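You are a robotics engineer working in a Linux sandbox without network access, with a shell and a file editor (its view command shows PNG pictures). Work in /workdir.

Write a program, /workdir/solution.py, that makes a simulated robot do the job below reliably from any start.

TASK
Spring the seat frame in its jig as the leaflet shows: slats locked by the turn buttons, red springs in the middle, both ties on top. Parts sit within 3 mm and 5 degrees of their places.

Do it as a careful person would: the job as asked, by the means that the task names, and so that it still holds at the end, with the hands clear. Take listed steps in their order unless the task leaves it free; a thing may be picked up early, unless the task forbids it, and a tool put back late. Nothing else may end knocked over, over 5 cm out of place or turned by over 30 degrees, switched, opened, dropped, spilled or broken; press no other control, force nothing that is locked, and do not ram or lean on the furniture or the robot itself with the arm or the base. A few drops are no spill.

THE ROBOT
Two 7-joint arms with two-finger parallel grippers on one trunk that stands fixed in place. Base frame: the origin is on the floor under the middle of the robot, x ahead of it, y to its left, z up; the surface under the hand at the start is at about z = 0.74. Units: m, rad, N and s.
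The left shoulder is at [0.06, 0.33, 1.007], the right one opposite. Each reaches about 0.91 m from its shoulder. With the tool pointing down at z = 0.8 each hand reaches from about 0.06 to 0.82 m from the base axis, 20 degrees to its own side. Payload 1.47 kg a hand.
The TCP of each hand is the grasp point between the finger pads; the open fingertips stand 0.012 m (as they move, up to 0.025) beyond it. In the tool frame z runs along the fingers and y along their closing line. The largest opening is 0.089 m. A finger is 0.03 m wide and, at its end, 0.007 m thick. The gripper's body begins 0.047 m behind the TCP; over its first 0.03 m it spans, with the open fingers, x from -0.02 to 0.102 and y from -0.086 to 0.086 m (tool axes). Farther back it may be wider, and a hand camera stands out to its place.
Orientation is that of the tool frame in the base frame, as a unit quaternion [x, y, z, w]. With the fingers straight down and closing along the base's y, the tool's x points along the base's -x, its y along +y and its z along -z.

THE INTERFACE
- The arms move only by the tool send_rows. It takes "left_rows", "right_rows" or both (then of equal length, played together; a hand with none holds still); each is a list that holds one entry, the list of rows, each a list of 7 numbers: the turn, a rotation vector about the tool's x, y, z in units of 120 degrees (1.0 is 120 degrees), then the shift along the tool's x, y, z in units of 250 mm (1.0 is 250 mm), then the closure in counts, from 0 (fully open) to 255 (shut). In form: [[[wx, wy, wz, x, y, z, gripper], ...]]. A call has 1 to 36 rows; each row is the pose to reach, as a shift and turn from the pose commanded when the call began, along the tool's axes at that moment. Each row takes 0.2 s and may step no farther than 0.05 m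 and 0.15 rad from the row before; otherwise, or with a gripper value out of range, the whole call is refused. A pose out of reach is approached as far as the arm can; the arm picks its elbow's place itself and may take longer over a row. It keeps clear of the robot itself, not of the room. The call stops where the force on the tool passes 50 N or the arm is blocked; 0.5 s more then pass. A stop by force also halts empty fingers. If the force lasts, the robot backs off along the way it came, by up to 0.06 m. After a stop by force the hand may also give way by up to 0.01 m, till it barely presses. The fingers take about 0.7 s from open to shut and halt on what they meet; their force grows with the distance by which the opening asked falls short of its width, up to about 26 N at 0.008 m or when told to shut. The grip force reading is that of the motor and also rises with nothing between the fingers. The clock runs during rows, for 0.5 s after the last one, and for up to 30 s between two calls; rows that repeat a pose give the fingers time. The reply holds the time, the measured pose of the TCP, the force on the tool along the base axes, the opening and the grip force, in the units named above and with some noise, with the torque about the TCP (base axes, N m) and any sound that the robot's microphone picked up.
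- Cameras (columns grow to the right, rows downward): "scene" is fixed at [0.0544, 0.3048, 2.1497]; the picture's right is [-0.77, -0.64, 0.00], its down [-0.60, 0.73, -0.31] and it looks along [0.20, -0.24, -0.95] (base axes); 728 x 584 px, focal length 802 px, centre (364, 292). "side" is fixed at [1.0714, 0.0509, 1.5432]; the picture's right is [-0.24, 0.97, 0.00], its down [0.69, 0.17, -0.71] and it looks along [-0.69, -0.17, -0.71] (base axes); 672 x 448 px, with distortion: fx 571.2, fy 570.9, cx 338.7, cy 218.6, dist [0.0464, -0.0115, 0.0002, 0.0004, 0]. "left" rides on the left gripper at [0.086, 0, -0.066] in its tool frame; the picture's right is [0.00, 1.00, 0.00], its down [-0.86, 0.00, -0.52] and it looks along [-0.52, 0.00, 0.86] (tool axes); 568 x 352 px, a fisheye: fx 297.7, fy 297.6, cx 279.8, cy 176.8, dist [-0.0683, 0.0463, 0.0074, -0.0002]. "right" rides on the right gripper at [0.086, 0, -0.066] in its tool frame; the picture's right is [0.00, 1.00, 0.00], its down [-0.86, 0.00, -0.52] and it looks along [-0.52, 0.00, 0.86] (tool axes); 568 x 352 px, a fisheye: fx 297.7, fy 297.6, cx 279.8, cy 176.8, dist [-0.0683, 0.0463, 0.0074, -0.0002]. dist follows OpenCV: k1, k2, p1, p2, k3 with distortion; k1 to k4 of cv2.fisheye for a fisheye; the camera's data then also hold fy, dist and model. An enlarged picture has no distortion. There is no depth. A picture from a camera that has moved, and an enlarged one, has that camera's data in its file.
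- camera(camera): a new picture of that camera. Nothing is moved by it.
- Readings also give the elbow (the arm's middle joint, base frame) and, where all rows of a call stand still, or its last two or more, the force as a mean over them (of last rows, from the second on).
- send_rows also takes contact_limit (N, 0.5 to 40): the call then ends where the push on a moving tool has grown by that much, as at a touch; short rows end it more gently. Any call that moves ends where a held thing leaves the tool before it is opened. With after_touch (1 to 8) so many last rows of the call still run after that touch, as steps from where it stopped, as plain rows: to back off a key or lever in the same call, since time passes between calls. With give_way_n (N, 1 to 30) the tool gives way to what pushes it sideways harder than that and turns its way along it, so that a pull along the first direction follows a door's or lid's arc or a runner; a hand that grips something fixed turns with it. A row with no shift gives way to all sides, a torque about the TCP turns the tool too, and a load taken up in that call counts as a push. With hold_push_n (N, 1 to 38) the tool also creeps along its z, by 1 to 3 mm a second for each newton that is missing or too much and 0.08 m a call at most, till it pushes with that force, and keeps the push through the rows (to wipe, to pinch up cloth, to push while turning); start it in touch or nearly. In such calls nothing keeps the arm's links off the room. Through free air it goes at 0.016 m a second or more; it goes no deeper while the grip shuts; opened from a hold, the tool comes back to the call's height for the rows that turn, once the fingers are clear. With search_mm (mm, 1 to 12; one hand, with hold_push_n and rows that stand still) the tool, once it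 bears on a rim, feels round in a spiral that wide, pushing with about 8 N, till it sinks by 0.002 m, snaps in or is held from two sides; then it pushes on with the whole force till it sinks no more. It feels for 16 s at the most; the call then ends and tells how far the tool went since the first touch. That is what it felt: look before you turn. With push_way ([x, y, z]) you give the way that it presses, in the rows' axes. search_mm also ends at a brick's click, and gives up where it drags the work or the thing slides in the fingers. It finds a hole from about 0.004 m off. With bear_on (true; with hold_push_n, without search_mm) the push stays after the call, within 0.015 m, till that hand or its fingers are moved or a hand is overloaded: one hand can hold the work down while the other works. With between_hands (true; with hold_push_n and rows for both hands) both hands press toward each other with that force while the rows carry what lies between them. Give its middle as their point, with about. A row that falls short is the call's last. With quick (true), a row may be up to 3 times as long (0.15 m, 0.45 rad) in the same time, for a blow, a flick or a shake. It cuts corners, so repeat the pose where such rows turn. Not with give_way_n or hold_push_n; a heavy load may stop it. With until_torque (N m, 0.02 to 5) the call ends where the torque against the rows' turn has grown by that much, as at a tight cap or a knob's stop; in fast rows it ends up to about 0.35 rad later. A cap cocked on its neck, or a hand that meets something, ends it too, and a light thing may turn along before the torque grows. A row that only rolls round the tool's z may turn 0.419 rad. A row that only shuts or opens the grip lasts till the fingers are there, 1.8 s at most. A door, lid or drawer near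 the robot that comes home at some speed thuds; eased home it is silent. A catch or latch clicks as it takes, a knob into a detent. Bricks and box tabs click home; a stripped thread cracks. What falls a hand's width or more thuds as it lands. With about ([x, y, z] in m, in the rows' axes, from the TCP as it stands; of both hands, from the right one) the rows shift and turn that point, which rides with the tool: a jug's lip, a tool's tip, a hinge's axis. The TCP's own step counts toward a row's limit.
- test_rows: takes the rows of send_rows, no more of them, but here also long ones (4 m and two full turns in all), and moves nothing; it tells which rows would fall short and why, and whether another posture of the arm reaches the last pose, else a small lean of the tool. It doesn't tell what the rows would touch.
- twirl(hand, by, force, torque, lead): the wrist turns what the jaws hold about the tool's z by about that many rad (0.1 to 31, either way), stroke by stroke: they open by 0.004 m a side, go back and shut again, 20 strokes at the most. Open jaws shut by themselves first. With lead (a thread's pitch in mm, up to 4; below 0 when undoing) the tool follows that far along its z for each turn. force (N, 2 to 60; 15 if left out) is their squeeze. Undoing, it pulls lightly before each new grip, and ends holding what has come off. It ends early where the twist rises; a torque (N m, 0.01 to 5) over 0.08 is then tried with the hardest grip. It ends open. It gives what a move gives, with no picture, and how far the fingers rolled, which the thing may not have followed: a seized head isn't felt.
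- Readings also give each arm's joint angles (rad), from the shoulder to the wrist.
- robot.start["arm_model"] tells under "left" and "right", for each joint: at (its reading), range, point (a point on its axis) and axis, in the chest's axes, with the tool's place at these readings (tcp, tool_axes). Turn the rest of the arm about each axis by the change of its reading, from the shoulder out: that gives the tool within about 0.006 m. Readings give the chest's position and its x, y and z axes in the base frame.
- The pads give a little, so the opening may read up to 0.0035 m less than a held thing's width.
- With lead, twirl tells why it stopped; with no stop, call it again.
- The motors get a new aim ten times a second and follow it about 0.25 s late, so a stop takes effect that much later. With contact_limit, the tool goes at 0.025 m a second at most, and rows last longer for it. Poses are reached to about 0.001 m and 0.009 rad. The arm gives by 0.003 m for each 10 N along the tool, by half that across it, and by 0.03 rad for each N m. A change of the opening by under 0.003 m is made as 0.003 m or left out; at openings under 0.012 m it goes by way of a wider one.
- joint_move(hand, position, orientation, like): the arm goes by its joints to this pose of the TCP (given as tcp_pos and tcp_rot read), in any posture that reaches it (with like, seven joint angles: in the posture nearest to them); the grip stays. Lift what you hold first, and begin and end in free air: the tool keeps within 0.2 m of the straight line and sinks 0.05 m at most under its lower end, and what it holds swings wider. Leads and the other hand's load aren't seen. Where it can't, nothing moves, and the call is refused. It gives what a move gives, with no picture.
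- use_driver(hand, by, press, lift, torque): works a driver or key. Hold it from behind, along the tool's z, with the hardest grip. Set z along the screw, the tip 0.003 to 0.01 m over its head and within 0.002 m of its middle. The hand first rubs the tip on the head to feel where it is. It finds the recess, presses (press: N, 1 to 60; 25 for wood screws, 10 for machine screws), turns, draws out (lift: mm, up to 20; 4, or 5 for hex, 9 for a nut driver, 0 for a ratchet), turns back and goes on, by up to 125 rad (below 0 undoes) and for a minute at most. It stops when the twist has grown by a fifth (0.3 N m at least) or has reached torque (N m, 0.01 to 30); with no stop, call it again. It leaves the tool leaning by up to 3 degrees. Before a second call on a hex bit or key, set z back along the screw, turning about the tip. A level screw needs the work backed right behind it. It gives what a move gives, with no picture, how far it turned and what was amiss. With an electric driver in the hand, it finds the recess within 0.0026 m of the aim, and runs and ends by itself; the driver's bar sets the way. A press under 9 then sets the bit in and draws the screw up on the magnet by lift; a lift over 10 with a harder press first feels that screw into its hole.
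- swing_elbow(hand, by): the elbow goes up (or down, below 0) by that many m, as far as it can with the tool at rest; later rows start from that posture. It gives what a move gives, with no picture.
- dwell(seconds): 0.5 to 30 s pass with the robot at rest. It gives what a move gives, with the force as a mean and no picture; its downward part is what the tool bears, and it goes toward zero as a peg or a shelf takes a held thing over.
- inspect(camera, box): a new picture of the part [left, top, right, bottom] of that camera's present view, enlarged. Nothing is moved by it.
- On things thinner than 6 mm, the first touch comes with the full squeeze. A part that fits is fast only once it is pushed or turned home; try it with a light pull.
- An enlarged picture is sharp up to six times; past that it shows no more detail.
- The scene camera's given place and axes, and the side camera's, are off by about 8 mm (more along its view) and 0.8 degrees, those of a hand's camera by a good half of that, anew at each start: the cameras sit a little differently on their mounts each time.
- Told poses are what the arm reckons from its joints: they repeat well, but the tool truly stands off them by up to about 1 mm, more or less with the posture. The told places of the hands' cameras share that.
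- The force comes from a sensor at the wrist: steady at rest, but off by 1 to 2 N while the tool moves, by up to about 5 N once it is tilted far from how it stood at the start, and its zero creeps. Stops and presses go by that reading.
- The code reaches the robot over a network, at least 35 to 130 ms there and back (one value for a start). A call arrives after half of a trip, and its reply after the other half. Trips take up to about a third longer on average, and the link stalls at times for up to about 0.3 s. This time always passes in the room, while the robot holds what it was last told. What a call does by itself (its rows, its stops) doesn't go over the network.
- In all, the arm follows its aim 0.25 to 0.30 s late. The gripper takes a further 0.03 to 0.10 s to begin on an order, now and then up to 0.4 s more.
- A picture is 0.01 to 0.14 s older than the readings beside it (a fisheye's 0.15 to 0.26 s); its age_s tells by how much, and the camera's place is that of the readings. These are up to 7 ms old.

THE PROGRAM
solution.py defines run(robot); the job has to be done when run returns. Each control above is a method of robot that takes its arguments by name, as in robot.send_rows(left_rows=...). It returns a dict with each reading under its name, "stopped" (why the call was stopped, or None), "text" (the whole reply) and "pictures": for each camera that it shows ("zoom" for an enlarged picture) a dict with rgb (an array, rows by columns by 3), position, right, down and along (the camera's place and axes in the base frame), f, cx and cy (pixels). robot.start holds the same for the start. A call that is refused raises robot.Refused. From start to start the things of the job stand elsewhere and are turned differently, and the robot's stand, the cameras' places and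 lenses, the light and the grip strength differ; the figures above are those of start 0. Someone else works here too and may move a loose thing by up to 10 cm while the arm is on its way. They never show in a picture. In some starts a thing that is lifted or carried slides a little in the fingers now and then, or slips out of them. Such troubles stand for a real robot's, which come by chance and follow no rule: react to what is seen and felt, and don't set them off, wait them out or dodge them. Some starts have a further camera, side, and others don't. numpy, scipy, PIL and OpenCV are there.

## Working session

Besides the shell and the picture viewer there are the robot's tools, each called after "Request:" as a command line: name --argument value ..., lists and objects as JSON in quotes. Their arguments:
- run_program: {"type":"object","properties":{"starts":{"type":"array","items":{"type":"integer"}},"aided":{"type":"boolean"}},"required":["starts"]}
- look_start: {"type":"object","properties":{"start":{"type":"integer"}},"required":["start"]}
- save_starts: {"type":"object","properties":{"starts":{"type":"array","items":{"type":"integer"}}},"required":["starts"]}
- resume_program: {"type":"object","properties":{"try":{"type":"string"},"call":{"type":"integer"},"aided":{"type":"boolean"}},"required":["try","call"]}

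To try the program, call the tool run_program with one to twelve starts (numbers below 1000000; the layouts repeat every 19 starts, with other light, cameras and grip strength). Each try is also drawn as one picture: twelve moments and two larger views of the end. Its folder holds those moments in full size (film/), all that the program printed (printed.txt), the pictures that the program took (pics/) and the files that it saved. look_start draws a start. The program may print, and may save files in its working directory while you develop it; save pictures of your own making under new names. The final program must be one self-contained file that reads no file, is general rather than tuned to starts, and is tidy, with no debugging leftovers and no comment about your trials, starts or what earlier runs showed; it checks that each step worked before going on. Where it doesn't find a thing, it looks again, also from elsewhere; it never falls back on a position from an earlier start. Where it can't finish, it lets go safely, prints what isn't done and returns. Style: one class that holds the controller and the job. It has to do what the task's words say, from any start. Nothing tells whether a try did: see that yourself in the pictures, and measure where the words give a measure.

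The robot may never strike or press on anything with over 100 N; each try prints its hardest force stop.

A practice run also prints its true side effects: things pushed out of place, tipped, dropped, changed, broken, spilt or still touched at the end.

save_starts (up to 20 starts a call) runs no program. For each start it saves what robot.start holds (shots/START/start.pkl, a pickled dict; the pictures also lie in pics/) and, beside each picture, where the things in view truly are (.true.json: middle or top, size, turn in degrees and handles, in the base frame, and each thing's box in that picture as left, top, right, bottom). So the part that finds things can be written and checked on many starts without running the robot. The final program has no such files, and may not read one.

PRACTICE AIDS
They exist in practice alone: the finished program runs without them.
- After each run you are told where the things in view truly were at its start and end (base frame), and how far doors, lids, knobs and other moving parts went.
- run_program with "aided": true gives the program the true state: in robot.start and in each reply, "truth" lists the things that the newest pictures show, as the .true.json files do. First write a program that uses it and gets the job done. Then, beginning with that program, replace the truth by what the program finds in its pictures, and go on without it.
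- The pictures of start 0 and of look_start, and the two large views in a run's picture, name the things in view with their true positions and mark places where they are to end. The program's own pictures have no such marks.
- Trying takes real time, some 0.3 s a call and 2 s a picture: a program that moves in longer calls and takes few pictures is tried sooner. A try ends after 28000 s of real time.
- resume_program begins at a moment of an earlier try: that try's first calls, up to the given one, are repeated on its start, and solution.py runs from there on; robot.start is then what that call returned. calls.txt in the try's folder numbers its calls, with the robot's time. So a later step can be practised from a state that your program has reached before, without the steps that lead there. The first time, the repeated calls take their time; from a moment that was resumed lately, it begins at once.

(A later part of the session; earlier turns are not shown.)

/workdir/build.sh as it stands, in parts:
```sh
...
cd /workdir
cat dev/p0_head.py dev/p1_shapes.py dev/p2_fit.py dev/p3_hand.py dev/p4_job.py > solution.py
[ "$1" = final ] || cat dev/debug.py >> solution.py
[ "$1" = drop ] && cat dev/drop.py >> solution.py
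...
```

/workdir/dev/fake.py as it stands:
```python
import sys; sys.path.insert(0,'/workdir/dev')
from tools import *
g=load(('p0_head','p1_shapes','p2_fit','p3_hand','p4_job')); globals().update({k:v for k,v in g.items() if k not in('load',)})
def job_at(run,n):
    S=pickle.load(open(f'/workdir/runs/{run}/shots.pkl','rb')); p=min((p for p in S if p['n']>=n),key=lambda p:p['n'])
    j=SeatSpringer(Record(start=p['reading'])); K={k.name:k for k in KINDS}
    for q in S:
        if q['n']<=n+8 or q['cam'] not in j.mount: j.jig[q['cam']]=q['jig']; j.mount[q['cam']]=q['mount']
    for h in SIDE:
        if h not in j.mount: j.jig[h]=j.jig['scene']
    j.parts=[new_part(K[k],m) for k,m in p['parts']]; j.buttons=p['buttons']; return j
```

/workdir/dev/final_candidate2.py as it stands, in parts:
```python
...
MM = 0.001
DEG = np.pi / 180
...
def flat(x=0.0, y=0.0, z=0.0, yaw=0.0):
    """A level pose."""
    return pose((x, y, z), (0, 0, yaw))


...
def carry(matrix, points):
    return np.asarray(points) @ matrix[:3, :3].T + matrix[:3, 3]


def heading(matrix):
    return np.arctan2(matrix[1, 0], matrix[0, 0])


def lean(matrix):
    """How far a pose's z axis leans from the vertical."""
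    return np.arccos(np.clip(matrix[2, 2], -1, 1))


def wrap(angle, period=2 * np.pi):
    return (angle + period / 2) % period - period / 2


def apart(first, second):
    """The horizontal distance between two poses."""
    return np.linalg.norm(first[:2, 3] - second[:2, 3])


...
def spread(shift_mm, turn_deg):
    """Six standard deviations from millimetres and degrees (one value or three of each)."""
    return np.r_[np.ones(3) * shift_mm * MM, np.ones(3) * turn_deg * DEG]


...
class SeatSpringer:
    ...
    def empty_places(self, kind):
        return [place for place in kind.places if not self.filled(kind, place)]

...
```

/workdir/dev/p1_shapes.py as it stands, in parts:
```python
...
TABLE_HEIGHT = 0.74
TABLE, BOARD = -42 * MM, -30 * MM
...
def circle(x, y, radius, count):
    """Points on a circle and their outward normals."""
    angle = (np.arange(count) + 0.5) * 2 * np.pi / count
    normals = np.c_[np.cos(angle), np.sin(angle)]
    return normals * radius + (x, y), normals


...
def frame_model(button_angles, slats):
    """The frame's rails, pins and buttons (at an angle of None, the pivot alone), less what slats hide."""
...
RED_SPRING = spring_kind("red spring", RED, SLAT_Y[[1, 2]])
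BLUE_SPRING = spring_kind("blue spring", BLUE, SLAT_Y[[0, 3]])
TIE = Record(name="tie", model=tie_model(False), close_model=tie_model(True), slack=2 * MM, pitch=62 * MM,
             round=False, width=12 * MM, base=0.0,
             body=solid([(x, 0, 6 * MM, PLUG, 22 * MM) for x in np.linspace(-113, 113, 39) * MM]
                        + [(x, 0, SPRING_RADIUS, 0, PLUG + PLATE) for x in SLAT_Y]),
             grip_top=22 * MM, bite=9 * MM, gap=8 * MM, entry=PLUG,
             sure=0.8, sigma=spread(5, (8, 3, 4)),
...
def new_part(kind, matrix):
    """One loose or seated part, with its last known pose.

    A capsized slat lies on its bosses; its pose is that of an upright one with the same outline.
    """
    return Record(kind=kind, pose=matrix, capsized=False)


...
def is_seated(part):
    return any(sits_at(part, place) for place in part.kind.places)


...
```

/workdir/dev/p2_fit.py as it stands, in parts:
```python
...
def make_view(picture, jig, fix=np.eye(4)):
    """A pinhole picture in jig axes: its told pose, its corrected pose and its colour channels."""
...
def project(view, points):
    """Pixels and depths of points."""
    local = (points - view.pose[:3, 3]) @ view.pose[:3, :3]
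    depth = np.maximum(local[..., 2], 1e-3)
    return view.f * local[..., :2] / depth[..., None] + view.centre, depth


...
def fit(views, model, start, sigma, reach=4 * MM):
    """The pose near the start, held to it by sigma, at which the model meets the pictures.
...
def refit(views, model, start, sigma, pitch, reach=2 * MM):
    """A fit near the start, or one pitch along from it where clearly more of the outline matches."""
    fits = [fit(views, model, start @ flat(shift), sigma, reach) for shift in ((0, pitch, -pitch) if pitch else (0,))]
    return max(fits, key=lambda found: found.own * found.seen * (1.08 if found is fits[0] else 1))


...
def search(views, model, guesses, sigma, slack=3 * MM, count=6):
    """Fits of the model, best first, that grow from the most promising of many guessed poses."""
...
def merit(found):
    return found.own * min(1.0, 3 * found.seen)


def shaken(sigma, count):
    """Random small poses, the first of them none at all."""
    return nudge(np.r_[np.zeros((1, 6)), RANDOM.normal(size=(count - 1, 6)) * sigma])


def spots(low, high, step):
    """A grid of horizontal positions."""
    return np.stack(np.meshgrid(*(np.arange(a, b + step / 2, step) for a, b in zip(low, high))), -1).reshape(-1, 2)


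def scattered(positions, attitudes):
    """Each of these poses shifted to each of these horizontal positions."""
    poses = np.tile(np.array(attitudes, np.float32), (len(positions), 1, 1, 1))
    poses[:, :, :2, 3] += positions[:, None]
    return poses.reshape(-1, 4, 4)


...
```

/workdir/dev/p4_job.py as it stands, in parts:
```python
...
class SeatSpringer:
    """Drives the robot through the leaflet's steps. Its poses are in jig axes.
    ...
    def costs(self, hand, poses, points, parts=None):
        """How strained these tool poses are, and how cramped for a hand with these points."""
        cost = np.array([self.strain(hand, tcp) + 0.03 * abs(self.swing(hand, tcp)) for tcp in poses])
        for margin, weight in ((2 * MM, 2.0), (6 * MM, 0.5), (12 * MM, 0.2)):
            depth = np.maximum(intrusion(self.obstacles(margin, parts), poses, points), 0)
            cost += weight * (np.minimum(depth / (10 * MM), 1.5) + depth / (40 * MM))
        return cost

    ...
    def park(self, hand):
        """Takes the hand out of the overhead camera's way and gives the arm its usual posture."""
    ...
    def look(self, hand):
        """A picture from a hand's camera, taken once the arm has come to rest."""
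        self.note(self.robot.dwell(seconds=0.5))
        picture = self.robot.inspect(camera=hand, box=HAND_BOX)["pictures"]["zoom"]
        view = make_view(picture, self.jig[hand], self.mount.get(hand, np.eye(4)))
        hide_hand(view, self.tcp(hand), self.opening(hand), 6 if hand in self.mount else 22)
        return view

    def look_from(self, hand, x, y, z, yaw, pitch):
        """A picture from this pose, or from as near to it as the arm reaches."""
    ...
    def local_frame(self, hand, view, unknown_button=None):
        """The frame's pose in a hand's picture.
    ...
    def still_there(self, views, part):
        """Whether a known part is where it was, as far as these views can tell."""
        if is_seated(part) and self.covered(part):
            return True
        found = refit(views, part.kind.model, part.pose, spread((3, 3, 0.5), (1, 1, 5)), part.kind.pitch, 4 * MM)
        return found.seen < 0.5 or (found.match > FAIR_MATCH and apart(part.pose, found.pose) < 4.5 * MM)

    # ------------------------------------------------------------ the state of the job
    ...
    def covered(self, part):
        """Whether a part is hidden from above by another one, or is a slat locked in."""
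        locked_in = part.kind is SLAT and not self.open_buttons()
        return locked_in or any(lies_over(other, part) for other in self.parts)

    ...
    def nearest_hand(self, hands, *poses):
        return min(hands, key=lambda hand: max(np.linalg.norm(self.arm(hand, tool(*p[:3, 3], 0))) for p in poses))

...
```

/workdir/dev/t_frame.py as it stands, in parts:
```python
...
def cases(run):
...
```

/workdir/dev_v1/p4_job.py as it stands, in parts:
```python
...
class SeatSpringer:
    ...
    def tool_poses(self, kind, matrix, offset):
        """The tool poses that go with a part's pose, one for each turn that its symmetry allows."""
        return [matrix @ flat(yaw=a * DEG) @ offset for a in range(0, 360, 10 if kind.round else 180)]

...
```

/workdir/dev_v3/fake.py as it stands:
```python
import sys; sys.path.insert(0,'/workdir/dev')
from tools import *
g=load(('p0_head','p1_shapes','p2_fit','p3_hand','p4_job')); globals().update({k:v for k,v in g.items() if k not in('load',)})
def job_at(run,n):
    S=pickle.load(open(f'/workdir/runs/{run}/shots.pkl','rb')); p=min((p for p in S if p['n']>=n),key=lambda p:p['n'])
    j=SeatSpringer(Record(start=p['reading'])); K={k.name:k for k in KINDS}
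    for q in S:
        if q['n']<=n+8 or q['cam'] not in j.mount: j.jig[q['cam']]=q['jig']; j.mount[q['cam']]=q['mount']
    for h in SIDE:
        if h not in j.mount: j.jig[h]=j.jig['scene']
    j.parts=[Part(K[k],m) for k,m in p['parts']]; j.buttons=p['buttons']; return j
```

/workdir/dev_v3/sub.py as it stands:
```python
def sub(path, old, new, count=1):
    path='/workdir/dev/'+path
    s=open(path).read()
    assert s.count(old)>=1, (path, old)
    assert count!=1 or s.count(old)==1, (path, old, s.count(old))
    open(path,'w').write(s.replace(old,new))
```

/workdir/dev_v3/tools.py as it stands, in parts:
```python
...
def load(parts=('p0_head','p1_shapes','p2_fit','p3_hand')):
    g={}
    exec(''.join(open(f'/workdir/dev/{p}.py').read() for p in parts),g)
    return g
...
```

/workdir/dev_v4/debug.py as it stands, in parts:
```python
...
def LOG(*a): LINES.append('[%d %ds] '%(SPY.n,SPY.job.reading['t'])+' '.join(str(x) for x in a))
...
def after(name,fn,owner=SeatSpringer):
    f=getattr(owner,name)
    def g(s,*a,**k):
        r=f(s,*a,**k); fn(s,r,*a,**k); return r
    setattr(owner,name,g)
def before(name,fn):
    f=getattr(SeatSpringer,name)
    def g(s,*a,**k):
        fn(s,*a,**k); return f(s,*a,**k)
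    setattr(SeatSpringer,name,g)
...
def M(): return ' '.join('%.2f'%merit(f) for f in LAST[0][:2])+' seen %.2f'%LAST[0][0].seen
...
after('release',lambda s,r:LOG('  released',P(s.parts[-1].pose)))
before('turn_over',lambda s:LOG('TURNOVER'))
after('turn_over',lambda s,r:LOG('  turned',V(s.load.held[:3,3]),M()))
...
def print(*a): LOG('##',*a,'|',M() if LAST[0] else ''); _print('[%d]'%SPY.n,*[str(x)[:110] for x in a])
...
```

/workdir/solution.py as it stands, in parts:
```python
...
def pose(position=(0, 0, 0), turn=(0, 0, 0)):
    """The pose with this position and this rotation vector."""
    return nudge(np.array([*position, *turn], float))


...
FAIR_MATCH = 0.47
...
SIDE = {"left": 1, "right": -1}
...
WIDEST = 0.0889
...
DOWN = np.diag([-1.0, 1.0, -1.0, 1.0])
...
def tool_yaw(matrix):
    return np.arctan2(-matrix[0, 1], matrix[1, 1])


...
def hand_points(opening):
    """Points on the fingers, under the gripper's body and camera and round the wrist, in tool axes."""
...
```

```bash
cd /workdir && grep -v "send_rows\|dwell" runs/038_start64/calls.txt | awk '{printf "%s:%s(%d) ", $1, substr($4,1,4), $2}' | fold -w 200; echo; ls runs/038_start64/pics | grep png | tr '\n' ' ' | fold -w 200
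```

```text
1:join(2) 2:join(6) 3:came(6) 4:insp(7) 7:insp(14) 10:insp(17) 13:insp(23) 16:insp(28) 19:join(37) 22:insp(43) 25:insp(47) 28:insp(52) 31:insp(57) 34:join(68) 35:insp(68) 36:insp(69) 37:insp(69) 38:in
sp(69) 41:insp(102) 47:insp(116) 55:insp(127) 58:insp(133) 64:insp(147) 73:insp(159) 76:insp(164) 82:insp(176) 92:insp(189) 95:insp(194) 101:insp(206) 108:insp(216) 110:join(223) 111:insp(223) 112:ins
p(223) 113:insp(223) 114:insp(224) 117:insp(231) 128:insp(250) 131:insp(255) 140:insp(272) 143:join(280) 147:insp(289) 156:insp(305) 159:insp(310) 170:insp(329) 172:join(336) 173:insp(336) 174:insp(33
6) 175:insp(336) 176:insp(336) 179:insp(344) 185:insp(357) 191:insp(366) 194:insp(371) 200:insp(384) 206:insp(393) 208:join(399) 211:insp(406) 217:insp(421) 227:insp(434) 229:join(444) 232:insp(451) 2
38:insp(466) 248:insp(479) 250:join(485) 251:insp(485) 252:insp(486) 253:insp(486) 254:insp(486) 257:insp(493) 264:insp(510) 271:insp(520) 273:join(526) 276:insp(533) 282:insp(546) 289:insp(556) 292:i
nsp(561) 298:insp(574) 305:insp(584) 307:join(591) 311:insp(599) 318:insp(616) 327:insp(628) 329:join(634) 330:insp(634) 331:insp(634) 332:insp(634) 333:insp(634) 336:insp(641) 343:insp(657) 353:insp(
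671) 355:join(678) 356:test(678) 359:insp(684) 366:insp(700) 375:insp(712) 377:join(718) 378:insp(718) 379:insp(718) 380:insp(718) 381:insp(718) 382:insp(728) 383:insp(729) 384:insp(729) 387:insp(740)
 390:insp(745) 393:insp(751) 395:join(760) 398:insp(765) 401:insp(770) 404:insp(776) 406:join(786) 407:insp(787) 408:insp(787) 409:insp(787) 410:insp(787) 411:insp(799) 412:insp(799) 413:insp(800) 416
:insp(806) 419:insp(811) 422:insp(815) 424:join(823) 427:insp(827) 430:insp(832) 433:insp(837) 435:join(844) 436:insp(844) 437:insp(844) 438:insp(844) 439:insp(844) 440:insp(856) 441:insp(856) 442:ins
p(857) 445:insp(863) 448:insp(867) 451:insp(872) 453:join(880) 456:insp(884) 459:insp(889) 462:insp(894) 464:join(900) 465:insp(900) 466:insp(900) 467:insp(901) 468:insp(901) 469:insp(912) 470:insp(91
2) 471:insp(912) 474:insp(919) 477:insp(923) 480:insp(928) 482:join(936) 485:insp(940) 488:insp(945) 491:insp(950) 493:join(957) 494:insp(957) 495:insp(957) 496:insp(957) 497:insp(957) 498:insp(970) 4
99:insp(970) 500:insp(970) 503:insp(976) 506:insp(981) 509:insp(986) 511:join(994) 514:insp(998) 517:insp(1002) 520:insp(1007) 522:join(1014) 523:insp(1014) 524:insp(1014) 525:insp(1014) 526:insp(1014
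) 527:insp(1026) 528:insp(1026) 529:insp(1027) 532:insp(1033) 535:insp(1037) 538:insp(1042) 540:join(1050) 543:insp(1054) 546:insp(1059) 549:insp(1063) 551:join(1070) 552:insp(1071) 553:insp(1071) 554
:insp(1071) 555:insp(1071) 556:insp(1084) 557:insp(1084) 558:insp(1084) 561:insp(1090) 564:insp(1095) 567:insp(1100) 569:join(1108) 572:insp(1112) 575:insp(1117) 578:insp(1121) 580:join(1128) 581:insp
(1129) 582:insp(1129) 583:insp(1129) 584:insp(1129) 585:insp(1140) 586:insp(1141) 587:insp(1141) 590:insp(1147) 593:insp(1151) 596:insp(1156) 598:join(1164) 601:insp(1168) 604:insp(1172) 607:insp(1177
) 609:join(1184) 610:insp(1184) 611:insp(1184) 612:insp(1184) 613:insp(1184) 614:insp(1196) 615:insp(1196) 616:insp(1196) 619:insp(1202) 622:insp(1207) 625:insp(1212) 627:join(1220) 630:insp(1224) 633
:insp(1229) 636:insp(1234) 638:join(1241) 639:insp(1241) 640:insp(1241) 641:insp(1241) 642:insp(1241) 643:insp(1254) 644:insp(1254) 645:insp(1254) 648:insp(1261) 651:insp(1266) 654:insp(1271) 656:join
(1279) 659:insp(1283) 662:insp(1288) 665:insp(1293) 667:join(1300) 668:insp(1300) 669:insp(1300) 670:insp(1300) 671:insp(1300) 672:insp(1314) 673:insp(1314) 674:insp(1315) 677:insp(1321) 680:insp(1326
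) 683:insp(1331) 685:join(1338) 688:insp(1343) 691:insp(1347) 694:insp(1352) 696:join(1359) 697:insp(1359) 698:insp(1360) 699:insp(1360) 700:insp(1360) 701:insp(1372) 702:insp(1373) 703:insp(1373) 706
:insp(1379) 709:insp(1384) 712:insp(1388) 714:join(1396) 717:insp(1400) 720:insp(1405) 723:insp(1410) 725:join(1417) 726:insp(1417) 727:insp(1417) 728:insp(1417) 729:insp(1417) 730:insp(1429) 731:insp
(1429) 732:insp(1429) 735:insp(1435) 738:insp(1440) 741:insp(1445) 743:join(1453) 746:insp(1457) 749:insp(1462) 752:insp(1466) 754:join(1473) 
000_left.png 000_right.png 000_scene.png 000_side.png 004_scene.png 005_zoom.png 009_zoom.png 012_zoom.png 016_zoom.png 020_zoom.png 028_zoom.png 031_zoom.png 035_zoom.png 039_zoom.png 045_zoom.png 04
6_zoom.png 047_zoom.png 048_zoom.png 052_zoom.png 060_zoom.png 069_zoom.png 073_zoom.png 080_zoom.png 091_zoom.png 094_zoom.png 102_zoom.png 113_zoom.png 117_zoom.png 124_zoom.png 132_zoom.png 135_zoo
m.png 136_zoom.png 137_zoom.png 138_zoom.png 142_zoom.png 154_zoom.png 157_zoom.png 167_zoom.png 175_zoom.png 185_zoom.png 189_zoom.png 201_zoom.png 204_zoom.png 205_zoom.png 206_zoom.png 207_zoom.png
 210_zoom.png 217_zoom.png 223_zoom.png 227_zoom.png 233_zoom.png 240_zoom.png 245_zoom.png 252_zoom.png 262_zoom.png 268_zoom.png 275_zoom.png 285_zoom.png 288_zoom.png 289_zoom.png 290_zoom.png 291_
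zoom.png 295_zoom.png 302_zoom.png 310_zoom.png 315_zoom.png 321_zoom.png 329_zoom.png 332_zoom.png 338_zoom.png 346_zoom.png 352_zoom.png 360_zoom.png 369_zoom.png 372_zoom.png 373_zoom.png 374_zoom.
png 375_zoom.png 378_zoom.png 386_zoom.png 396_zoom.png 403_zoom.png 410_zoom.png 419_zoom.png 422_zoom.png 423_zoom.png 424_zoom.png 425_zoom.png 426_zoom.png 428_zoom.png 429_zoom.png 432_zoom.png 4
35_zoom.png 438_zoom.png 443_zoom.png 447_zoom.png 450_zoom.png 453_zoom.png 454_zoom.png 455_zoom.png 456_zoom.png 457_zoom.png 458_zoom.png 459_zoom.png 462_zoom.png 466_zoom.png 469_zoom.png 474_zo
om.png 477_zoom.png 480_zoom.png 483_zoom.png 484_zoom.png 485_zoom.png 486_zoom.png 487_zoom.png 489_zoom.png 490_zoom.png 493_zoom.png 496_zoom.png 499_zoom.png 504_zoom.png 507_zoom.png 510_zoom.pn
g 513_zoom.png 514_zoom.png 515_zoom.png 516_zoom.png 517_zoom.png 519_zoom.png 520_zoom.png 523_zoom.png 526_zoom.png 529_zoom.png 534_zoom.png 537_zoom.png 540_zoom.png 543_zoom.png 544_zoom.png 545
_zoom.png 546_zoom.png 547_zoom.png 549_zoom.png 550_zoom.png 553_zoom.png 556_zoom.png 559_zoom.png 564_zoom.png 567_zoom.png 570_zoom.png 573_zoom.png 574_zoom.png 575_zoom.png 576_zoom.png 577_zoom
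.png 579_zoom.png 580_zoom.png 583_zoom.png 586_zoom.png 589_zoom.png 594_zoom.png 597_zoom.png 600_zoom.png 603_zoom.png 604_zoom.png 605_zoom.png 606_zoom.png 607_zoom.png 609_zoom.png 610_zoom.png 
613_zoom.png 616_zoom.png 619_zoom.png 624_zoom.png 627_zoom.png 630_zoom.png 633_zoom.png 634_zoom.png 635_zoom.png 636_zoom.png 637_zoom.png 638_zoom.png 639_zoom.png 643_zoom.png 646_zoom.png 649_z
oom.png 654_zoom.png 657_zoom.png 660_zoom.png 663_zoom.png 664_zoom.png 665_zoom.png 666_zoom.png 667_zoom.png 668_zoom.png 669_zoom.png 672_zoom.png 676_zoom.png 679_zoom.png 684_zoom.png 687_zoom.p
ng 690_zoom.png 693_zoom.png 694_zoom.png 695_zoom.png 696_zoom.png 697_zoom.png 698_zoom.png 699_zoom.png 702_zoom.png 705_zoom.png 709_zoom.png 714_zoom.png 717_zoom.png 720_zoom.png 723_zoom.png 72
4_zoom.png 725_zoom.png 726_zoom.png 727_zoom.png 728_zoom.png 729_zoom.png 732_zoom.png 735_zoom.png 738_zoom.png 744_zoom.png 747_zoom.png 750_zoom.png 753_zoom.png 754_zoom.png 755_zoom.png 756_zoo
m.png 757_zoom.png 758_zoom.png 759_zoom.png 762_zoom.png 765_zoom.png 768_zoom.png 773_zoom.png 776_zoom.png 780_zoom.png 783_zoom.png 784_zoom.png 785_zoom.png 786_zoom.png 787_zoom.png 788_zoom.png
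 789_zoom.png 792_zoom.png 795_zoom.png 798_zoom.png 803_zoom.png 806_zoom.png 809_zoom.png 
```

View /workdir/runs/038_start64/film.png

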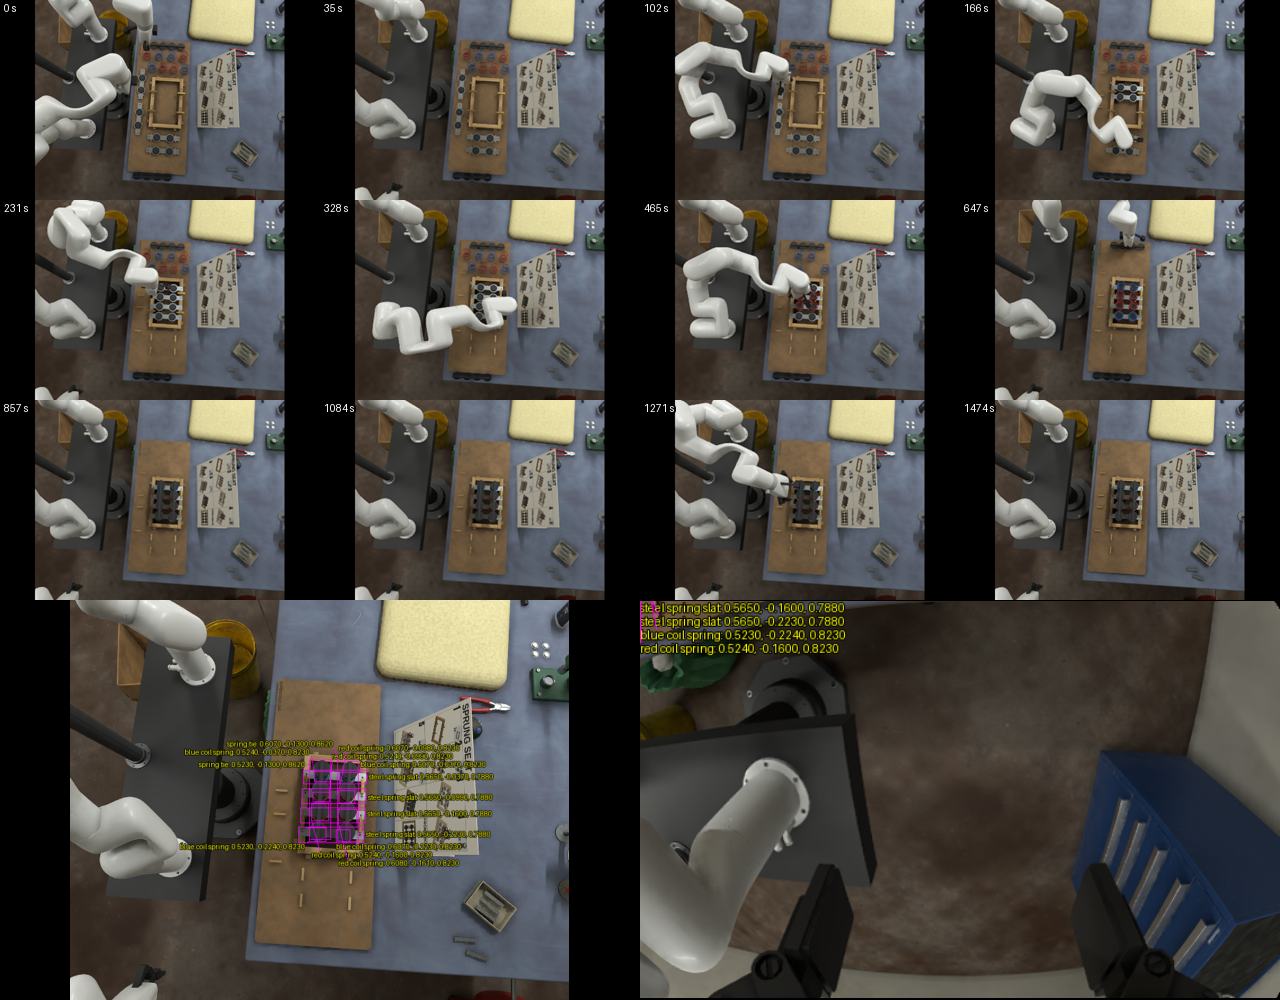

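```bash
cd /workdir && cat runs/038_start64/pics/423_zoom.json; echo; cat > dev/t_final.py <<'EOF'
import sys,json,glob; sys.path.insert(0,'/workdir/dev')
from fake import *
def P(m): return '(%.1f %.1f %.1f y%.1f t%.1f)'%(*(m[:3,3]*1e3),heading(m)/DEG,lean(m)/DEG)
def pic(f):
    d=json.load(open(f[:-4]+'.json')); d['rgb']=cv2.imread(f)[:,:,::-1].copy(); return d
def scene_jig(run):
    fs=sorted(glob.glob(f'/workdir/runs/{run}/pics/*.png'))
    i=[k for k,f in enumerate(fs) if 'scene' in f][1]
    model=frame_model([0.]*4,[]); jig=flat(z=TABLE_HEIGHT-TABLE)
    guesses = scattered(spots((0.25, -0.45), (0.85, 0.45), 0.01), [flat(yaw=a * DEG) for a in range(-90, 90, 4)])
    found=search([make_view(pic(fs[i]),jig)], model, guesses, spread(15, 1), 6 * MM, 3)[0]
    frame=jig@found.pose; jig=flat(*frame[:2, 3], TABLE_HEIGHT - TABLE, wrap(heading(frame), np.pi))
    guesses = scattered(spots((-0.04, -0.04), (0.04, 0.04), 4 * MM), [flat(yaw=a * DEG) for a in (-1, 0, 1)])
    views=[make_view(pic(fs[i+1]),jig)]
    found = search(views, model, guesses, spread(15, 0.8), 4 * MM, 3)[0]
    return jig@fit(views, model, found.pose, spread(15, 0.8)).pose,fs
def last_survey(fs,start=None):
    eye=np.array(pic([f for f in fs if 'scene' in f][0])['position'])
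    groups=[];prev=False
    for f in fs:
        if 'zoom' not in f: continue
        s=np.linalg.norm(np.array(json.load(open(f[:-4]+'.json'))['position'])-eye)<0.05
        if s and not prev: groups.append([])
        if s: groups[-1].append(f)
        prev=s
    return groups
if __name__=='__main__':
    run=sys.argv[1]; jig,fs=scene_jig(run); print(P(jig))
    views=[make_view(pic(f'/workdir/runs/{run}/pics/{n}_zoom.png'),jig) for n in sys.argv[2:]]
    ims=[]
    for pl in TIE.places:
        for name,m in(('far',TIE.model),('close',TIE.close_model)):
            f=refit(views,m,pl,spread((3,3,.5),(1,1,5)),TIE.pitch,4*MM); print(name,P(f.pose),'%.2f seen %.2f'%(f.match,f.seen))
    for v in views[1:3]:
        im=np.clip(v.rgb[:,:,::-1]*1.6,0,255).astype(np.uint8).copy()
        for pl in TIE.places:
            for q in project(v,carry(pl,TIE.model.top))[0]: cv2.circle(im,tuple(int(x+.5) for x in q),1,(0,255,255),-1)
        ims.append(im)
    cv2.imwrite('/workdir/v/a.png',np.hstack(ims))
EOF
python3 dev/t_final.py 038_start64 422 423 424 425
```

```text
{"position": [0.5286, -0.317, 1.8738], "right": [0.9977, 0.0679, 0.0], "down": [0.0671, -0.9848, -0.1604], "along": [-0.0109, 0.16, -0.9871], "f": 1509.5, "cx": 361.0, "cy": 101.3, "age_s": 0.119}
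(560.0 -150.0 776.0 y0.2 t0.7)
far (41.9 0.6 69.0 y90.0 t0.3) 0.41 seen 1.00
close (42.1 0.7 69.0 y90.1 t0.3) 0.93 seen 1.00
far (-41.3 -0.2 69.0 y90.3 t0.1) 0.32 seen 1.00
close (-41.5 0.1 69.0 y90.2 t0.3) 0.93 seen 1.00
```

View /workdir/v/a.png

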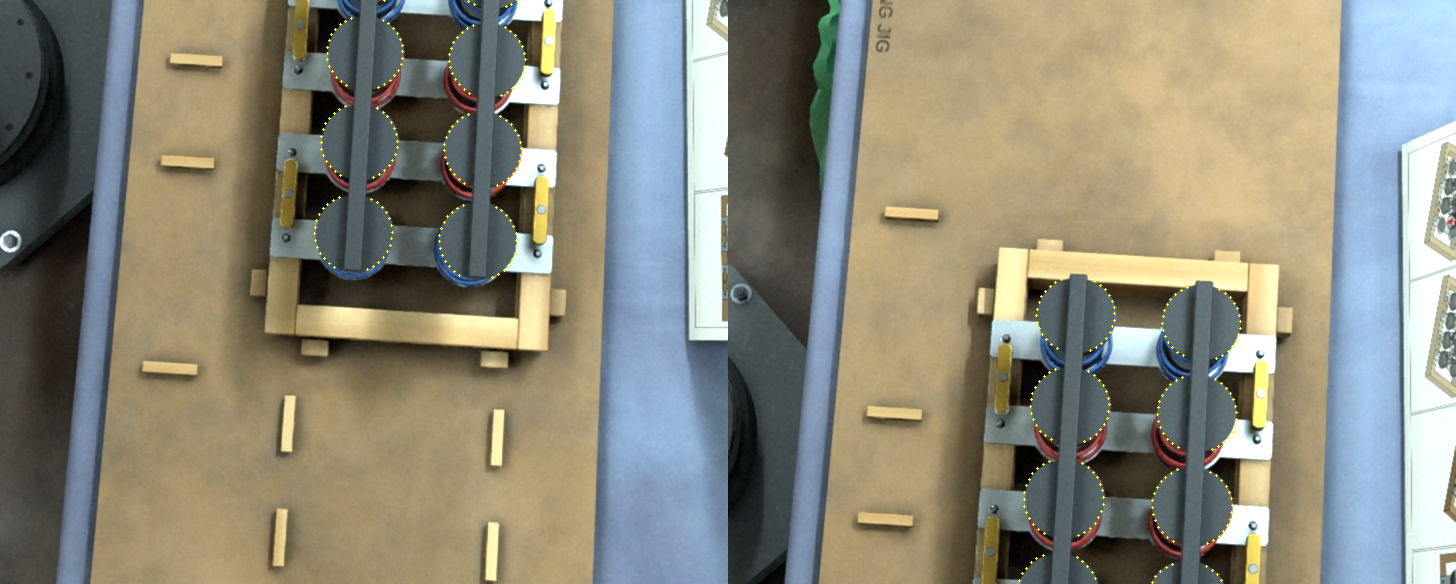

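```bash
cd /workdir && cat > dev/t_final2.py <<'EOF'
import sys; sys.path.insert(0,'/workdir/dev')
from t_final import *
sg=spread((3,3,.5),(1,1,5))
for run in sys.argv[1:]:
    jig,fs=scene_jig(run); G=[g for g in last_survey(fs) if len(g)>=4]
    rows=[]
    for g in G[-4:] if run!='038_start64' else G[3:6]:
        views=[make_view(pic(f),jig) for f in g[:4]]
        rows.append(' '.join('%.2f/%.2f'%tuple(refit(views,m,pl,sg,TIE.pitch,4*MM).match for m in(TIE.model,TIE.close_model)) for pl in TIE.places))
    print(run,' | '.join(rows),flush=True)
EOF
R=$(ls runs | grep "^03[578]_"); A=$(echo "$R" | awk 'NR%2'); B=$(echo "$R" | awk 'NR%2==0')
(OMP_NUM_THREADS=1 python3 dev/t_final2.py $A > /tmp/f1.txt & OMP_NUM_THREADS=1 python3 dev/t_final2.py $B > /tmp/f2.txt; wait); sort /tmp/f1.txt /tmp/f2.txt
```

```text
035_start38 0.16/0.32 0.05/0.17 | 0.22/0.40 0.13/0.32 | 0.23/0.50 0.20/0.55 | 0.85/0.69 0.68/0.81
035_start39 0.16/0.41 0.16/0.37 | 0.18/0.58 0.28/0.48 | 0.17/0.57 0.29/0.66 | 0.63/0.93 0.63/0.90
035_start40 0.17/0.44 0.12/0.31 | 0.17/0.42 0.18/0.36 | 0.30/0.60 0.34/0.55 | 0.91/0.83 0.65/0.80
035_start41 0.17/0.41 0.17/0.36 | 0.35/0.55 0.23/0.51 | 0.77/0.90 0.21/0.59 | 0.80/0.90 0.81/0.89
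035_start42 0.08/0.32 0.02/0.24 | 0.14/0.46 0.17/0.42 | 0.28/0.66 0.29/0.65 | 0.94/0.83 0.58/0.73
035_start43 0.12/0.25 0.11/0.33 | 0.21/0.38 0.15/0.50 | 0.27/0.54 0.20/0.66 | 0.69/0.90 0.79/0.93
035_start44 0.11/0.25 0.04/0.12 | 0.15/0.43 0.12/0.33 | 0.24/0.56 0.25/0.56 | 0.87/0.87 0.50/0.85
035_start45 0.14/0.33 0.04/0.19 | 0.19/0.43 0.13/0.36 | 0.26/0.61 0.25/0.56 | 0.89/0.86 0.77/0.90
035_start46 0.23/0.49 0.11/0.47 | 0.31/0.52 0.13/0.55 | 0.39/0.58 0.19/0.68 | 0.83/0.68 0.48/0.80
035_start47 0.25/0.52 0.20/0.59 | 0.21/0.55 0.21/0.63 | 0.71/0.93 0.24/0.70 | 0.68/0.91 0.80/0.89
037_start47 0.15/0.28 0.13/0.28 | 0.16/0.42 0.20/0.48 | 0.29/0.56 0.21/0.64 | 0.71/0.89 0.72/0.94
037_start48 0.06/0.35 0.06/0.18 | 0.17/0.40 0.17/0.33 | 0.33/0.58 0.35/0.55 | 0.92/0.85 0.72/0.83
037_start49 0.11/0.34 0.08/0.30 | 0.17/0.42 0.16/0.48 | 0.19/0.59 0.27/0.61 | 0.48/0.81 0.53/0.94
037_start50 0.10/0.32 0.14/0.33 | 0.13/0.50 0.14/0.51 | 0.19/0.71 0.24/0.66 | 0.51/0.93 0.66/0.89
037_start51 0.12/0.37 0.06/0.24 | 0.18/0.54 0.14/0.42 | 0.29/0.57 0.25/0.67 | 0.89/0.93 0.72/0.88
037_start52 0.12/0.29 0.06/0.19 | 0.17/0.46 0.10/0.29 | 0.25/0.52 0.20/0.49 | 0.88/0.80 0.72/0.87
038_start53 0.13/0.27 0.18/0.34 | 0.12/0.45 0.16/0.42 | 0.21/0.59 0.18/0.62 | 0.61/0.89 0.65/0.95
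038_start54 0.06/0.27 0.03/0.20 | 0.18/0.54 0.11/0.40 | 0.32/0.76 0.28/0.64 | 0.79/0.91 0.74/0.89
038_start55 0.13/0.26 0.14/0.34 | 0.16/0.38 0.14/0.37 | 0.18/0.62 0.25/0.58 | 0.62/0.89 0.78/0.91
038_start56 0.21/0.45 0.15/0.44 | 0.33/0.59 0.29/0.68 | 0.96/0.84 0.31/0.67 | 0.96/0.84 0.68/0.79
038_start57 0.18/0.62 0.32/0.63 | 0.18/0.61 0.31/0.62 | 0.18/0.63 0.31/0.63 | 0.58/0.90 0.64/0.95
038_start58 0.15/0.34 0.06/0.21 | 0.23/0.45 0.15/0.34 | 0.28/0.51 0.27/0.55 | 0.88/0.77 0.56/0.78
038_start59 0.19/0.43 0.13/0.32 | 0.30/0.59 0.26/0.58 | 0.31/0.60 0.93/0.88 | 0.91/0.86 0.78/0.85
038_start60 0.14/0.35 0.05/0.24 | 0.22/0.46 0.13/0.40 | 0.30/0.58 0.28/0.54 | 0.89/0.84 0.69/0.80
038_start61 0.12/0.33 0.06/0.22 | 0.21/0.41 0.11/0.38 | 0.34/0.51 0.22/0.68 | 0.96/0.93 0.72/0.88
038_start62 0.17/0.39 0.08/0.34 | 0.18/0.41 0.09/0.33 | 0.26/0.53 0.26/0.55 | 0.84/0.84 0.68/0.87
038_start63 0.08/0.31 0.05/0.21 | 0.20/0.44 0.13/0.30 | 0.23/0.54 0.21/0.61 | 0.84/0.90 0.74/0.88
038_start64 0.24/0.49 0.21/0.48 | 0.19/0.54 0.28/0.66 | 0.42/0.92 0.33/0.94
```

```bash
cd /workdir && cat > dev/t_tiehand.py <<'EOF'
import sys,glob; sys.path.insert(0,'/workdir/dev')
from t_frame import *
pres={k:[] for k in K}; absent=[]
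for f in sorted(glob.glob('/workdir/runs/03[367]*/log.txt')+glob.glob('/workdir/runs/02[56]*/log.txt')):
    L=open(f).read().split('\n'); cur=None
    for i,l in enumerate(L):
        if 'PICK' in l: cur=[k for k in K if k in l][0]; inst=False
        if ' install' in l: inst=True
        if ' locate' in l and cur and inst and 'released' in L[i+1]: pres[cur].append(float(l.split(']')[-1].split()[0]))
for k in pres: print(k,len(pres[k]),np.round(np.sort(pres[k])[:8],2),np.median(pres[k]))
for run in [r.split('/')[-2] for r in sorted(glob.glob('/workdir/runs/03[67]*/log.txt'))]:
    C=[c for c in cases(run) if c[4] is None and not c[7]['load'] and not c[3].empty_places(RED_SPRING) and len(c[3].empty_places(BLUE_SPRING))<=1]
    o=[]
    for n,h,v,j,ub,logged,j2,p in C:
        for pl in j.empty_places(TIE):
            if any(q.kind is TIE and apart(q.pose,pl)<0.02 for q in j.parts): continue
            g=pl@shaken(spread(3,(3,3,1)),2000)
            f=search([v],TIE.close_model,g,TIE.sigma,TIE.slack,4)[0]; f=refit([v],TIE.close_model,f.pose,TIE.sigma,TIE.pitch)
            o.append('%.2f%s'%(merit(f),'S' if is_seated(new_part(TIE,f.pose)) else ''))
    print(run,' '.join(o))
EOF
python3 dev/t_tiehand.py
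```

```text
slat 91 [0.62 0.64 0.91 0.91 0.93 0.93 0.93 0.93] 0.96
red spring 97 [0.59 0.67 0.7  0.71 0.71 0.71 0.71 0.72] 0.76
blue spring 84 [0.69 0.7  0.71 0.71 0.71 0.71 0.72 0.73] 0.765
tie 40 [0.89 0.92 0.92 0.92 0.92 0.93 0.93 0.93] 0.96
036_start41 0.67 0.37 0.71 0.71 0.65
036_start47 0.65 0.37 0.63 0.61 0.62 0.53
037_start47 0.62 0.75 0.63
037_start48 0.66 0.56 0.62 0.69 0.59
037_start49 0.56 0.55 0.60 0.51 0.59
037_start50 0.56 0.53 0.65 0.57 0.57
037_start51 0.68 0.38 0.67 0.66 0.51
037_start52 0.58 0.56 0.57 0.51 0.54
```

```bash
cd /workdir && python3 - <<'EOF'
import sys; sys.path.insert(0,'/workdir/dev')
from sub import sub
sub('p4_job.py','''        """Whether a known part is where it was, as far as these views can tell."""
''','''        """Whether a known part is where it was. A seated one that these views miss gets a closer look."""
''')
sub('p4_job.py','''        return found.seen < 0.5 or (found.match > FAIR_MATCH and apart(part.pose, found.pose) < 4.5 * MM)
''','''        if found.seen < 0.5 or (found.match > FAIR_MATCH and apart(part.pose, found.pose) < 4.5 * MM):
            return True
        return is_seated(part) and self.shows_close_up(part)

    def shows_close_up(self, part):
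        """Whether a hand's camera finds a seated part, from above anything that may have fallen on it."""
        kind, hand = part.kind, self.nearest_hand(SIDE, part.pose)
        poses = tool_poses(kind, flat(*part.pose[:2, 3], 0.17, heading(part.pose)), DOWN)
        goal = poses[self.costs(hand, poses, hand_points(WIDEST)).argmin()]
        view = self.look_from(hand, *goal[:3, 3], tool_yaw(goal), 0)
        expected = self.local_frame(hand, view) @ part.pose
        found = search([view], kind.close_model, expected @ shaken(spread(2, 1), 2000), kind.sigma, kind.slack, 4)[0]
        self.park(hand)
        return merit(found) > kind.sure and apart(expected, found.pose) < 4.5 * MM
''')
sub('debug.py','''before('turn_over',''','''after('shows_close_up',lambda s,r,p:LOG('CLOSEUP',p.kind.name,P(p.pose),r,P(LAST[0][0].pose),M()))
before('turn_over',''')
EOF
cat > dev/force.py <<'EOF'

_seen=set()
def still_there2(s,views,p):
    key=(p.kind.name,round(p.pose[0,3]*20),round(p.pose[1,3]*30))
    if is_seated(p) and not s.covered(p) and key not in _seen and (p.kind is TIE or len(_seen)%2==0 or True):
        _seen.add(key); s.shows_close_up(p)
    return still_there(s,views,p)
SeatSpringer.still_there=still_there2
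EOF
./build.sh && cat dev/force.py >> solution.py && python3 -c "import solution" && python3 - <<'EOF'
import glob,re,numpy as np
E={}
for f in sorted(glob.glob('/workdir/runs/03[367]*/log.txt')+glob.glob('/workdir/runs/02[56]*/log.txt')):
    cur=None
    for l in open(f):
        if 'PICK' in l: cur=l.split()[4]; inst=None
        if ' install' in l: inst=[float(x) for x in re.findall(r'-?\d+\.\d',l.split('(')[1])[:3]]
        if ' aside' in l: inst=None
        if 'released' in l and cur and inst:
            r=[float(x) for x in re.findall(r'-?\d+\.\d',l.split('(')[1])[:3]]
            E.setdefault(cur,[]).append(np.hypot(r[0]-inst[0],r[1]-inst[1]))
for k,v in E.items(): print(k,len(v),'median %.1f'%np.median(v),np.round(np.sort(v)[-8:],1))
EOF
```

```text
slat 91 median 0.4 [0.7 0.7 0.7 0.7 0.7 0.7 0.7 0.8]
red 88 median 0.4 [0.9 0.9 1.  1.  1.1 1.1 1.2 2.1]
blue 84 median 0.5 [1.1 1.1 1.1 1.2 1.2 1.2 1.2 2.6]
tie 40 median 0.6 [0.9 0.9 0.9 0.9 1.  1.1 1.1 1.1]
```

Request:
run_program --starts '[64,56,54]'

```text
start 64: the program ran to its end; ended at 918 s after 461 calls; force stops 0; side effects: none; picture: runs/039_start64/film.png
truly, at the start (base frame, m): steel spring slat middle [0.395, -0.015, 0.766], turned 0.0 degrees; steel spring slat middle [0.395, -0.245, 0.766], turned 0.0 degrees; steel spring slat middle [0.56, -0.355, 0.766], turned -90.0 degrees; steel spring slat middle [0.56, -0.435, 0.766], turned -90.0 degrees; blue coil spring middle [0.455, 0.095, 0.789], turned -90.0 degrees; blue coil spring middle [0.497, 0.18, 0.789], turned -50.0 degrees; red coil spring middle [0.415, 0.18, 0.789], turned -10.0 degrees; red coil spring middle [0.528, 0.095, 0.789], turned 30.0 degrees; red coil spring middle [0.601, 0.095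, 0.789], turned 70.0 degrees; red coil spring middle [0.661, 0.18, 0.789], turned 110.0 degrees; blue coil spring middle [0.579, 0.18, 0.789], turned 150.0 degrees; blue coil spring middle [0.674, 0.095, 0.789], turned -170.0 degrees; spring tie middle [0.55, 0.266, 0.763], turned 0.0 degrees; spring tie middle [0.505, -0.59, 0.756], turned -179.0 degrees; front left turn button middle [0.474, -0.068, 0.791], turned to 0.0 degrees (shut 0.0, open 90.0); front right turn button middle [0.474, -0.192, 0.791], turned to 0.0 degrees (shut 0.0, open 90.0)
truly, at the end (base frame, m): steel spring slat middle [0.565, -0.037, 0.788], turned 90.0 degrees; steel spring slat middle [0.566, -0.1, 0.788], turned 90.0 degrees; steel spring slat middle [0.566, -0.162, 0.788], turned -90.0 degrees; steel spring slat middle [0.565, -0.223, 0.788], turned -90.0 degrees; blue coil spring middle [0.523, -0.224, 0.823], turned -149.0 degrees; blue coil spring middle [0.607, -0.223, 0.823], turned 0.0 degrees; red coil spring middle [0.523, -0.099, 0.823], turned -60.0 degrees; red coil spring middle [0.524, -0.161, 0.823], turned 28.0 degrees; red coil spring middle [0.607, -0.162, 0.823], turned 67.0 degrees; red coil spring middle [0.608, -0.1, 0.823], turned 168.0 degrees; blue coil spring middle [0.524, -0.038, 0.823], turned -155.0 degrees; blue coil spring middle [0.608, -0.038, 0.823], turned -112.0 degrees; spring tie middle [0.523, -0.131, 0.862], turned -90.0 degrees; spring tie middle [0.607, -0.13, 0.862], turned -90.0 degrees; yellow air stapler hose coupler middle [0.306, 0.832, 0.762], turned -82.0 degrees; yellow air stapler magazine slide middle [0.415, 0.768, 0.762], slid to 0.0 (shut 0.0, open 0.11)
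truly, parts that move: front left turn button turns from 0 (shut) to 90 (open) degrees: 0 at the start, 0 to 89.7 on the way, 89.7 at the end; front right turn button turns from 0 (shut) to 90 (open) degrees: 0 at the start, 0 to 90 on the way, 90 at the end; yellow air stapler magazine slide slides from 0 (shut) to 110 (open) mm: 0 at the start, 0 to 0 on the way, 0 at the end; back left turn button turns from 0 (shut) to 90 (open) degrees: 0 at the start, 0 to 89.6 on the way, 89.6 at the end; back right turn button turns from 0 (shut) to 90 (open) degrees: 0 at the start, 0 to 89.5 on the way, 89.5 at the end
[461] The seat frame is sprung.

start 56: the program ran to its end; ended at 869 s after 443 calls; force stops 0; side effects: none; picture: runs/039_start56/film.png
truly, at the start (base frame, m): steel spring slat middle [0.395, 0.035, 0.766], turned 0.0 degrees; steel spring slat middle [0.395, -0.195, 0.766], turned 0.0 degrees; steel spring slat middle [0.56, -0.305, 0.766], turned -90.0 degrees; steel spring slat middle [0.56, -0.385, 0.766], turned -90.0 degrees; blue coil spring middle [0.455, 0.145, 0.789], turned -90.0 degrees; blue coil spring middle [0.497, 0.23, 0.789], turned -50.0 degrees; red coil spring middle [0.415, 0.23, 0.789], turned -10.0 degrees; red coil spring middle [0.528, 0.145, 0.789], turned 30.0 degrees; red coil spring middle [0.601, 0.145, 0.789], turned 70.0 degrees; red coil spring middle [0.661, 0.23, 0.789], turned 110.0 degrees; blue coil spring middle [0.579, 0.23, 0.789], turned 150.0 degrees; blue coil spring middle [0.674, 0.145, 0.789], turned -170.0 degrees; spring tie middle [0.55, 0.316, 0.763], turned 0.0 degrees; spring tie middle [0.55, -0.47, 0.763], turned 0.0 degrees; front right turn button middle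 [0.474, -0.142, 0.791], turned to -0.0 degrees (shut 0.0, open 90.0); front left turn button middle [0.474, -0.018, 0.791], turned to -0.0 degrees (shut 0.0, open 90.0)
truly, at the end (base frame, m): steel spring slat middle [0.565, 0.013, 0.788], turned 90.0 degrees; steel spring slat middle [0.565, -0.049, 0.788], turned 90.0 degrees; steel spring slat middle [0.566, -0.111, 0.788], turned -90.0 degrees; steel spring slat middle [0.566, -0.173, 0.788], turned -89.0 degrees; blue coil spring middle [0.608, -0.173, 0.823], turned -147.0 degrees; blue coil spring middle [0.524, 0.013, 0.823], turned -55.0 degrees; red coil spring middle [0.523, -0.05, 0.823], turned -14.0 degrees; red coil spring middle [0.607, -0.111, 0.823], turned 33.0 degrees; red coil spring middle [0.523, -0.111, 0.823], turned 67.0 degrees; red coil spring middle [0.607, -0.048, 0.823], turned 55.0 degrees; blue coil spring middle [0.606, 0.013, 0.823], turned 150.0 degrees; blue coil spring middle [0.524, -0.173, 0.823], turned 128.0 degrees; spring tie middle [0.523, -0.08, 0.862], turned -90.0 degrees; spring tie middle [0.606, -0.079, 0.862], turned -90.0 degrees; yellow air stapler hose coupler middle [0.306, 0.882, 0.762], turned -82.0 degrees; yellow air stapler magazine slide middle [0.414, 0.818, 0.762], slid to 0.0 (shut 0.0, open 0.11)
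truly, parts that move: front right turn button turns from 0 (shut) to 90 (open) degrees: -0 at the start, -0 to 89.5 on the way, 89.5 at the end; front left turn button turns from 0 (shut) to 90 (open) degrees: -0 at the start, -0 to 89.6 on the way, 89.6 at the end; yellow air stapler magazine slide slides from 0 (shut) to 110 (open) mm: 0 at the start, 0 to 0 on the way, 0 at the end; back left turn button turns from 0 (shut) to 90 (open) degrees: 0 at the start, 0 to 90 on the way, 90 at the end; back right turn button turns from 0 (shut) to 90 (open) degrees: 0 at the start, 0 to 90 on the way, 90 at the end
[289] Setback: a blue spring is not where it was expected
[443] The seat frame is sprung.

start 54: the program ran to its end; ended at 988 s after 473 calls; force stops 0; side effects: none; picture: runs/039_start54/film.png
truly, at the start (base frame, m): steel spring slat middle [0.445, 0.035, 0.766], turned 0.0 degrees; steel spring slat middle [0.445, -0.195, 0.766], turned 0.0 degrees; steel spring slat middle [0.61, -0.305, 0.766], turned -90.0 degrees; steel spring slat middle [0.61, -0.385, 0.766], turned -90.0 degrees; blue coil spring middle [0.505, 0.145, 0.789], turned -90.0 degrees; blue coil spring middle [0.547, 0.23, 0.789], turned -50.0 degrees; red coil spring middle [0.465, 0.23, 0.789], turned -10.0 degrees; red coil spring middle [0.578, 0.145, 0.789], turned 30.0 degrees; red coil spring middle [0.651, 0.145, 0.789], turned 70.0 degrees; red coil spring middle [0.711, 0.23, 0.789], turned 110.0 degrees; blue coil spring middle [0.629, 0.23, 0.789], turned 150.0 degrees; blue coil spring middle [0.724, 0.145, 0.789], turned -170.0 degrees; spring tie middle [0.6, 0.316, 0.763], turned 0.0 degrees; spring tie middle [0.6, -0.47, 0.763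], turned 0.0 degrees; front right turn button middle [0.524, -0.142, 0.791], turned to -0.0 degrees (shut 0.0, open 90.0); front left turn button middle [0.524, -0.018, 0.791], turned to -0.0 degrees (shut 0.0, open 90.0)
truly, at the end (base frame, m): steel spring slat middle [0.615, 0.011, 0.788], turned -90.0 degrees; steel spring slat middle [0.615, -0.051, 0.788], turned 90.0 degrees; steel spring slat middle [0.614, -0.112, 0.788], turned -90.0 degrees; steel spring slat middle [0.614, -0.174, 0.788], turned -90.0 degrees; blue coil spring middle [0.657, -0.175, 0.823], turned -148.0 degrees; blue coil spring middle [0.573, 0.011, 0.823], turned -37.0 degrees; red coil spring middle [0.656, -0.05, 0.823], turned 49.0 degrees; red coil spring middle [0.657, -0.113, 0.823], turned 28.0 degrees; red coil spring middle [0.573, -0.113, 0.823], turned 67.0 degrees; red coil spring middle [0.572, -0.051, 0.823], turned 49.0 degrees; blue coil spring middle [0.657, 0.011, 0.823], turned -155.0 degrees; blue coil spring middle [0.573, -0.174, 0.823], turned -114.0 degrees; spring tie middle [0.573, -0.082, 0.862], turned -90.0 degrees; spring tie middle [0.657, -0.081, 0.862], turned 90.0 degrees; yellow air stapler hose coupler middle [0.356, 0.882, 0.762], turned -82.0 degrees
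truly, parts that move: front right turn button turns from 0 (shut) to 90 (open) degrees: -0 at the start, -0 to 89.9 on the way, 89.9 at the end; front left turn button turns from 0 (shut) to 90 (open) degrees: -0 at the start, -0 to 89.8 on the way, 89.8 at the end; back left turn button turns from 0 (shut) to 90 (open) degrees: 0 at the start, 0 to 89.6 on the way, 89.6 at the end; back right turn button turns from 0 (shut) to 90 (open) degrees: 0 at the start, 0 to 89.3 on the way, 89.3 at the end
[473] The seat frame is sprung.
```

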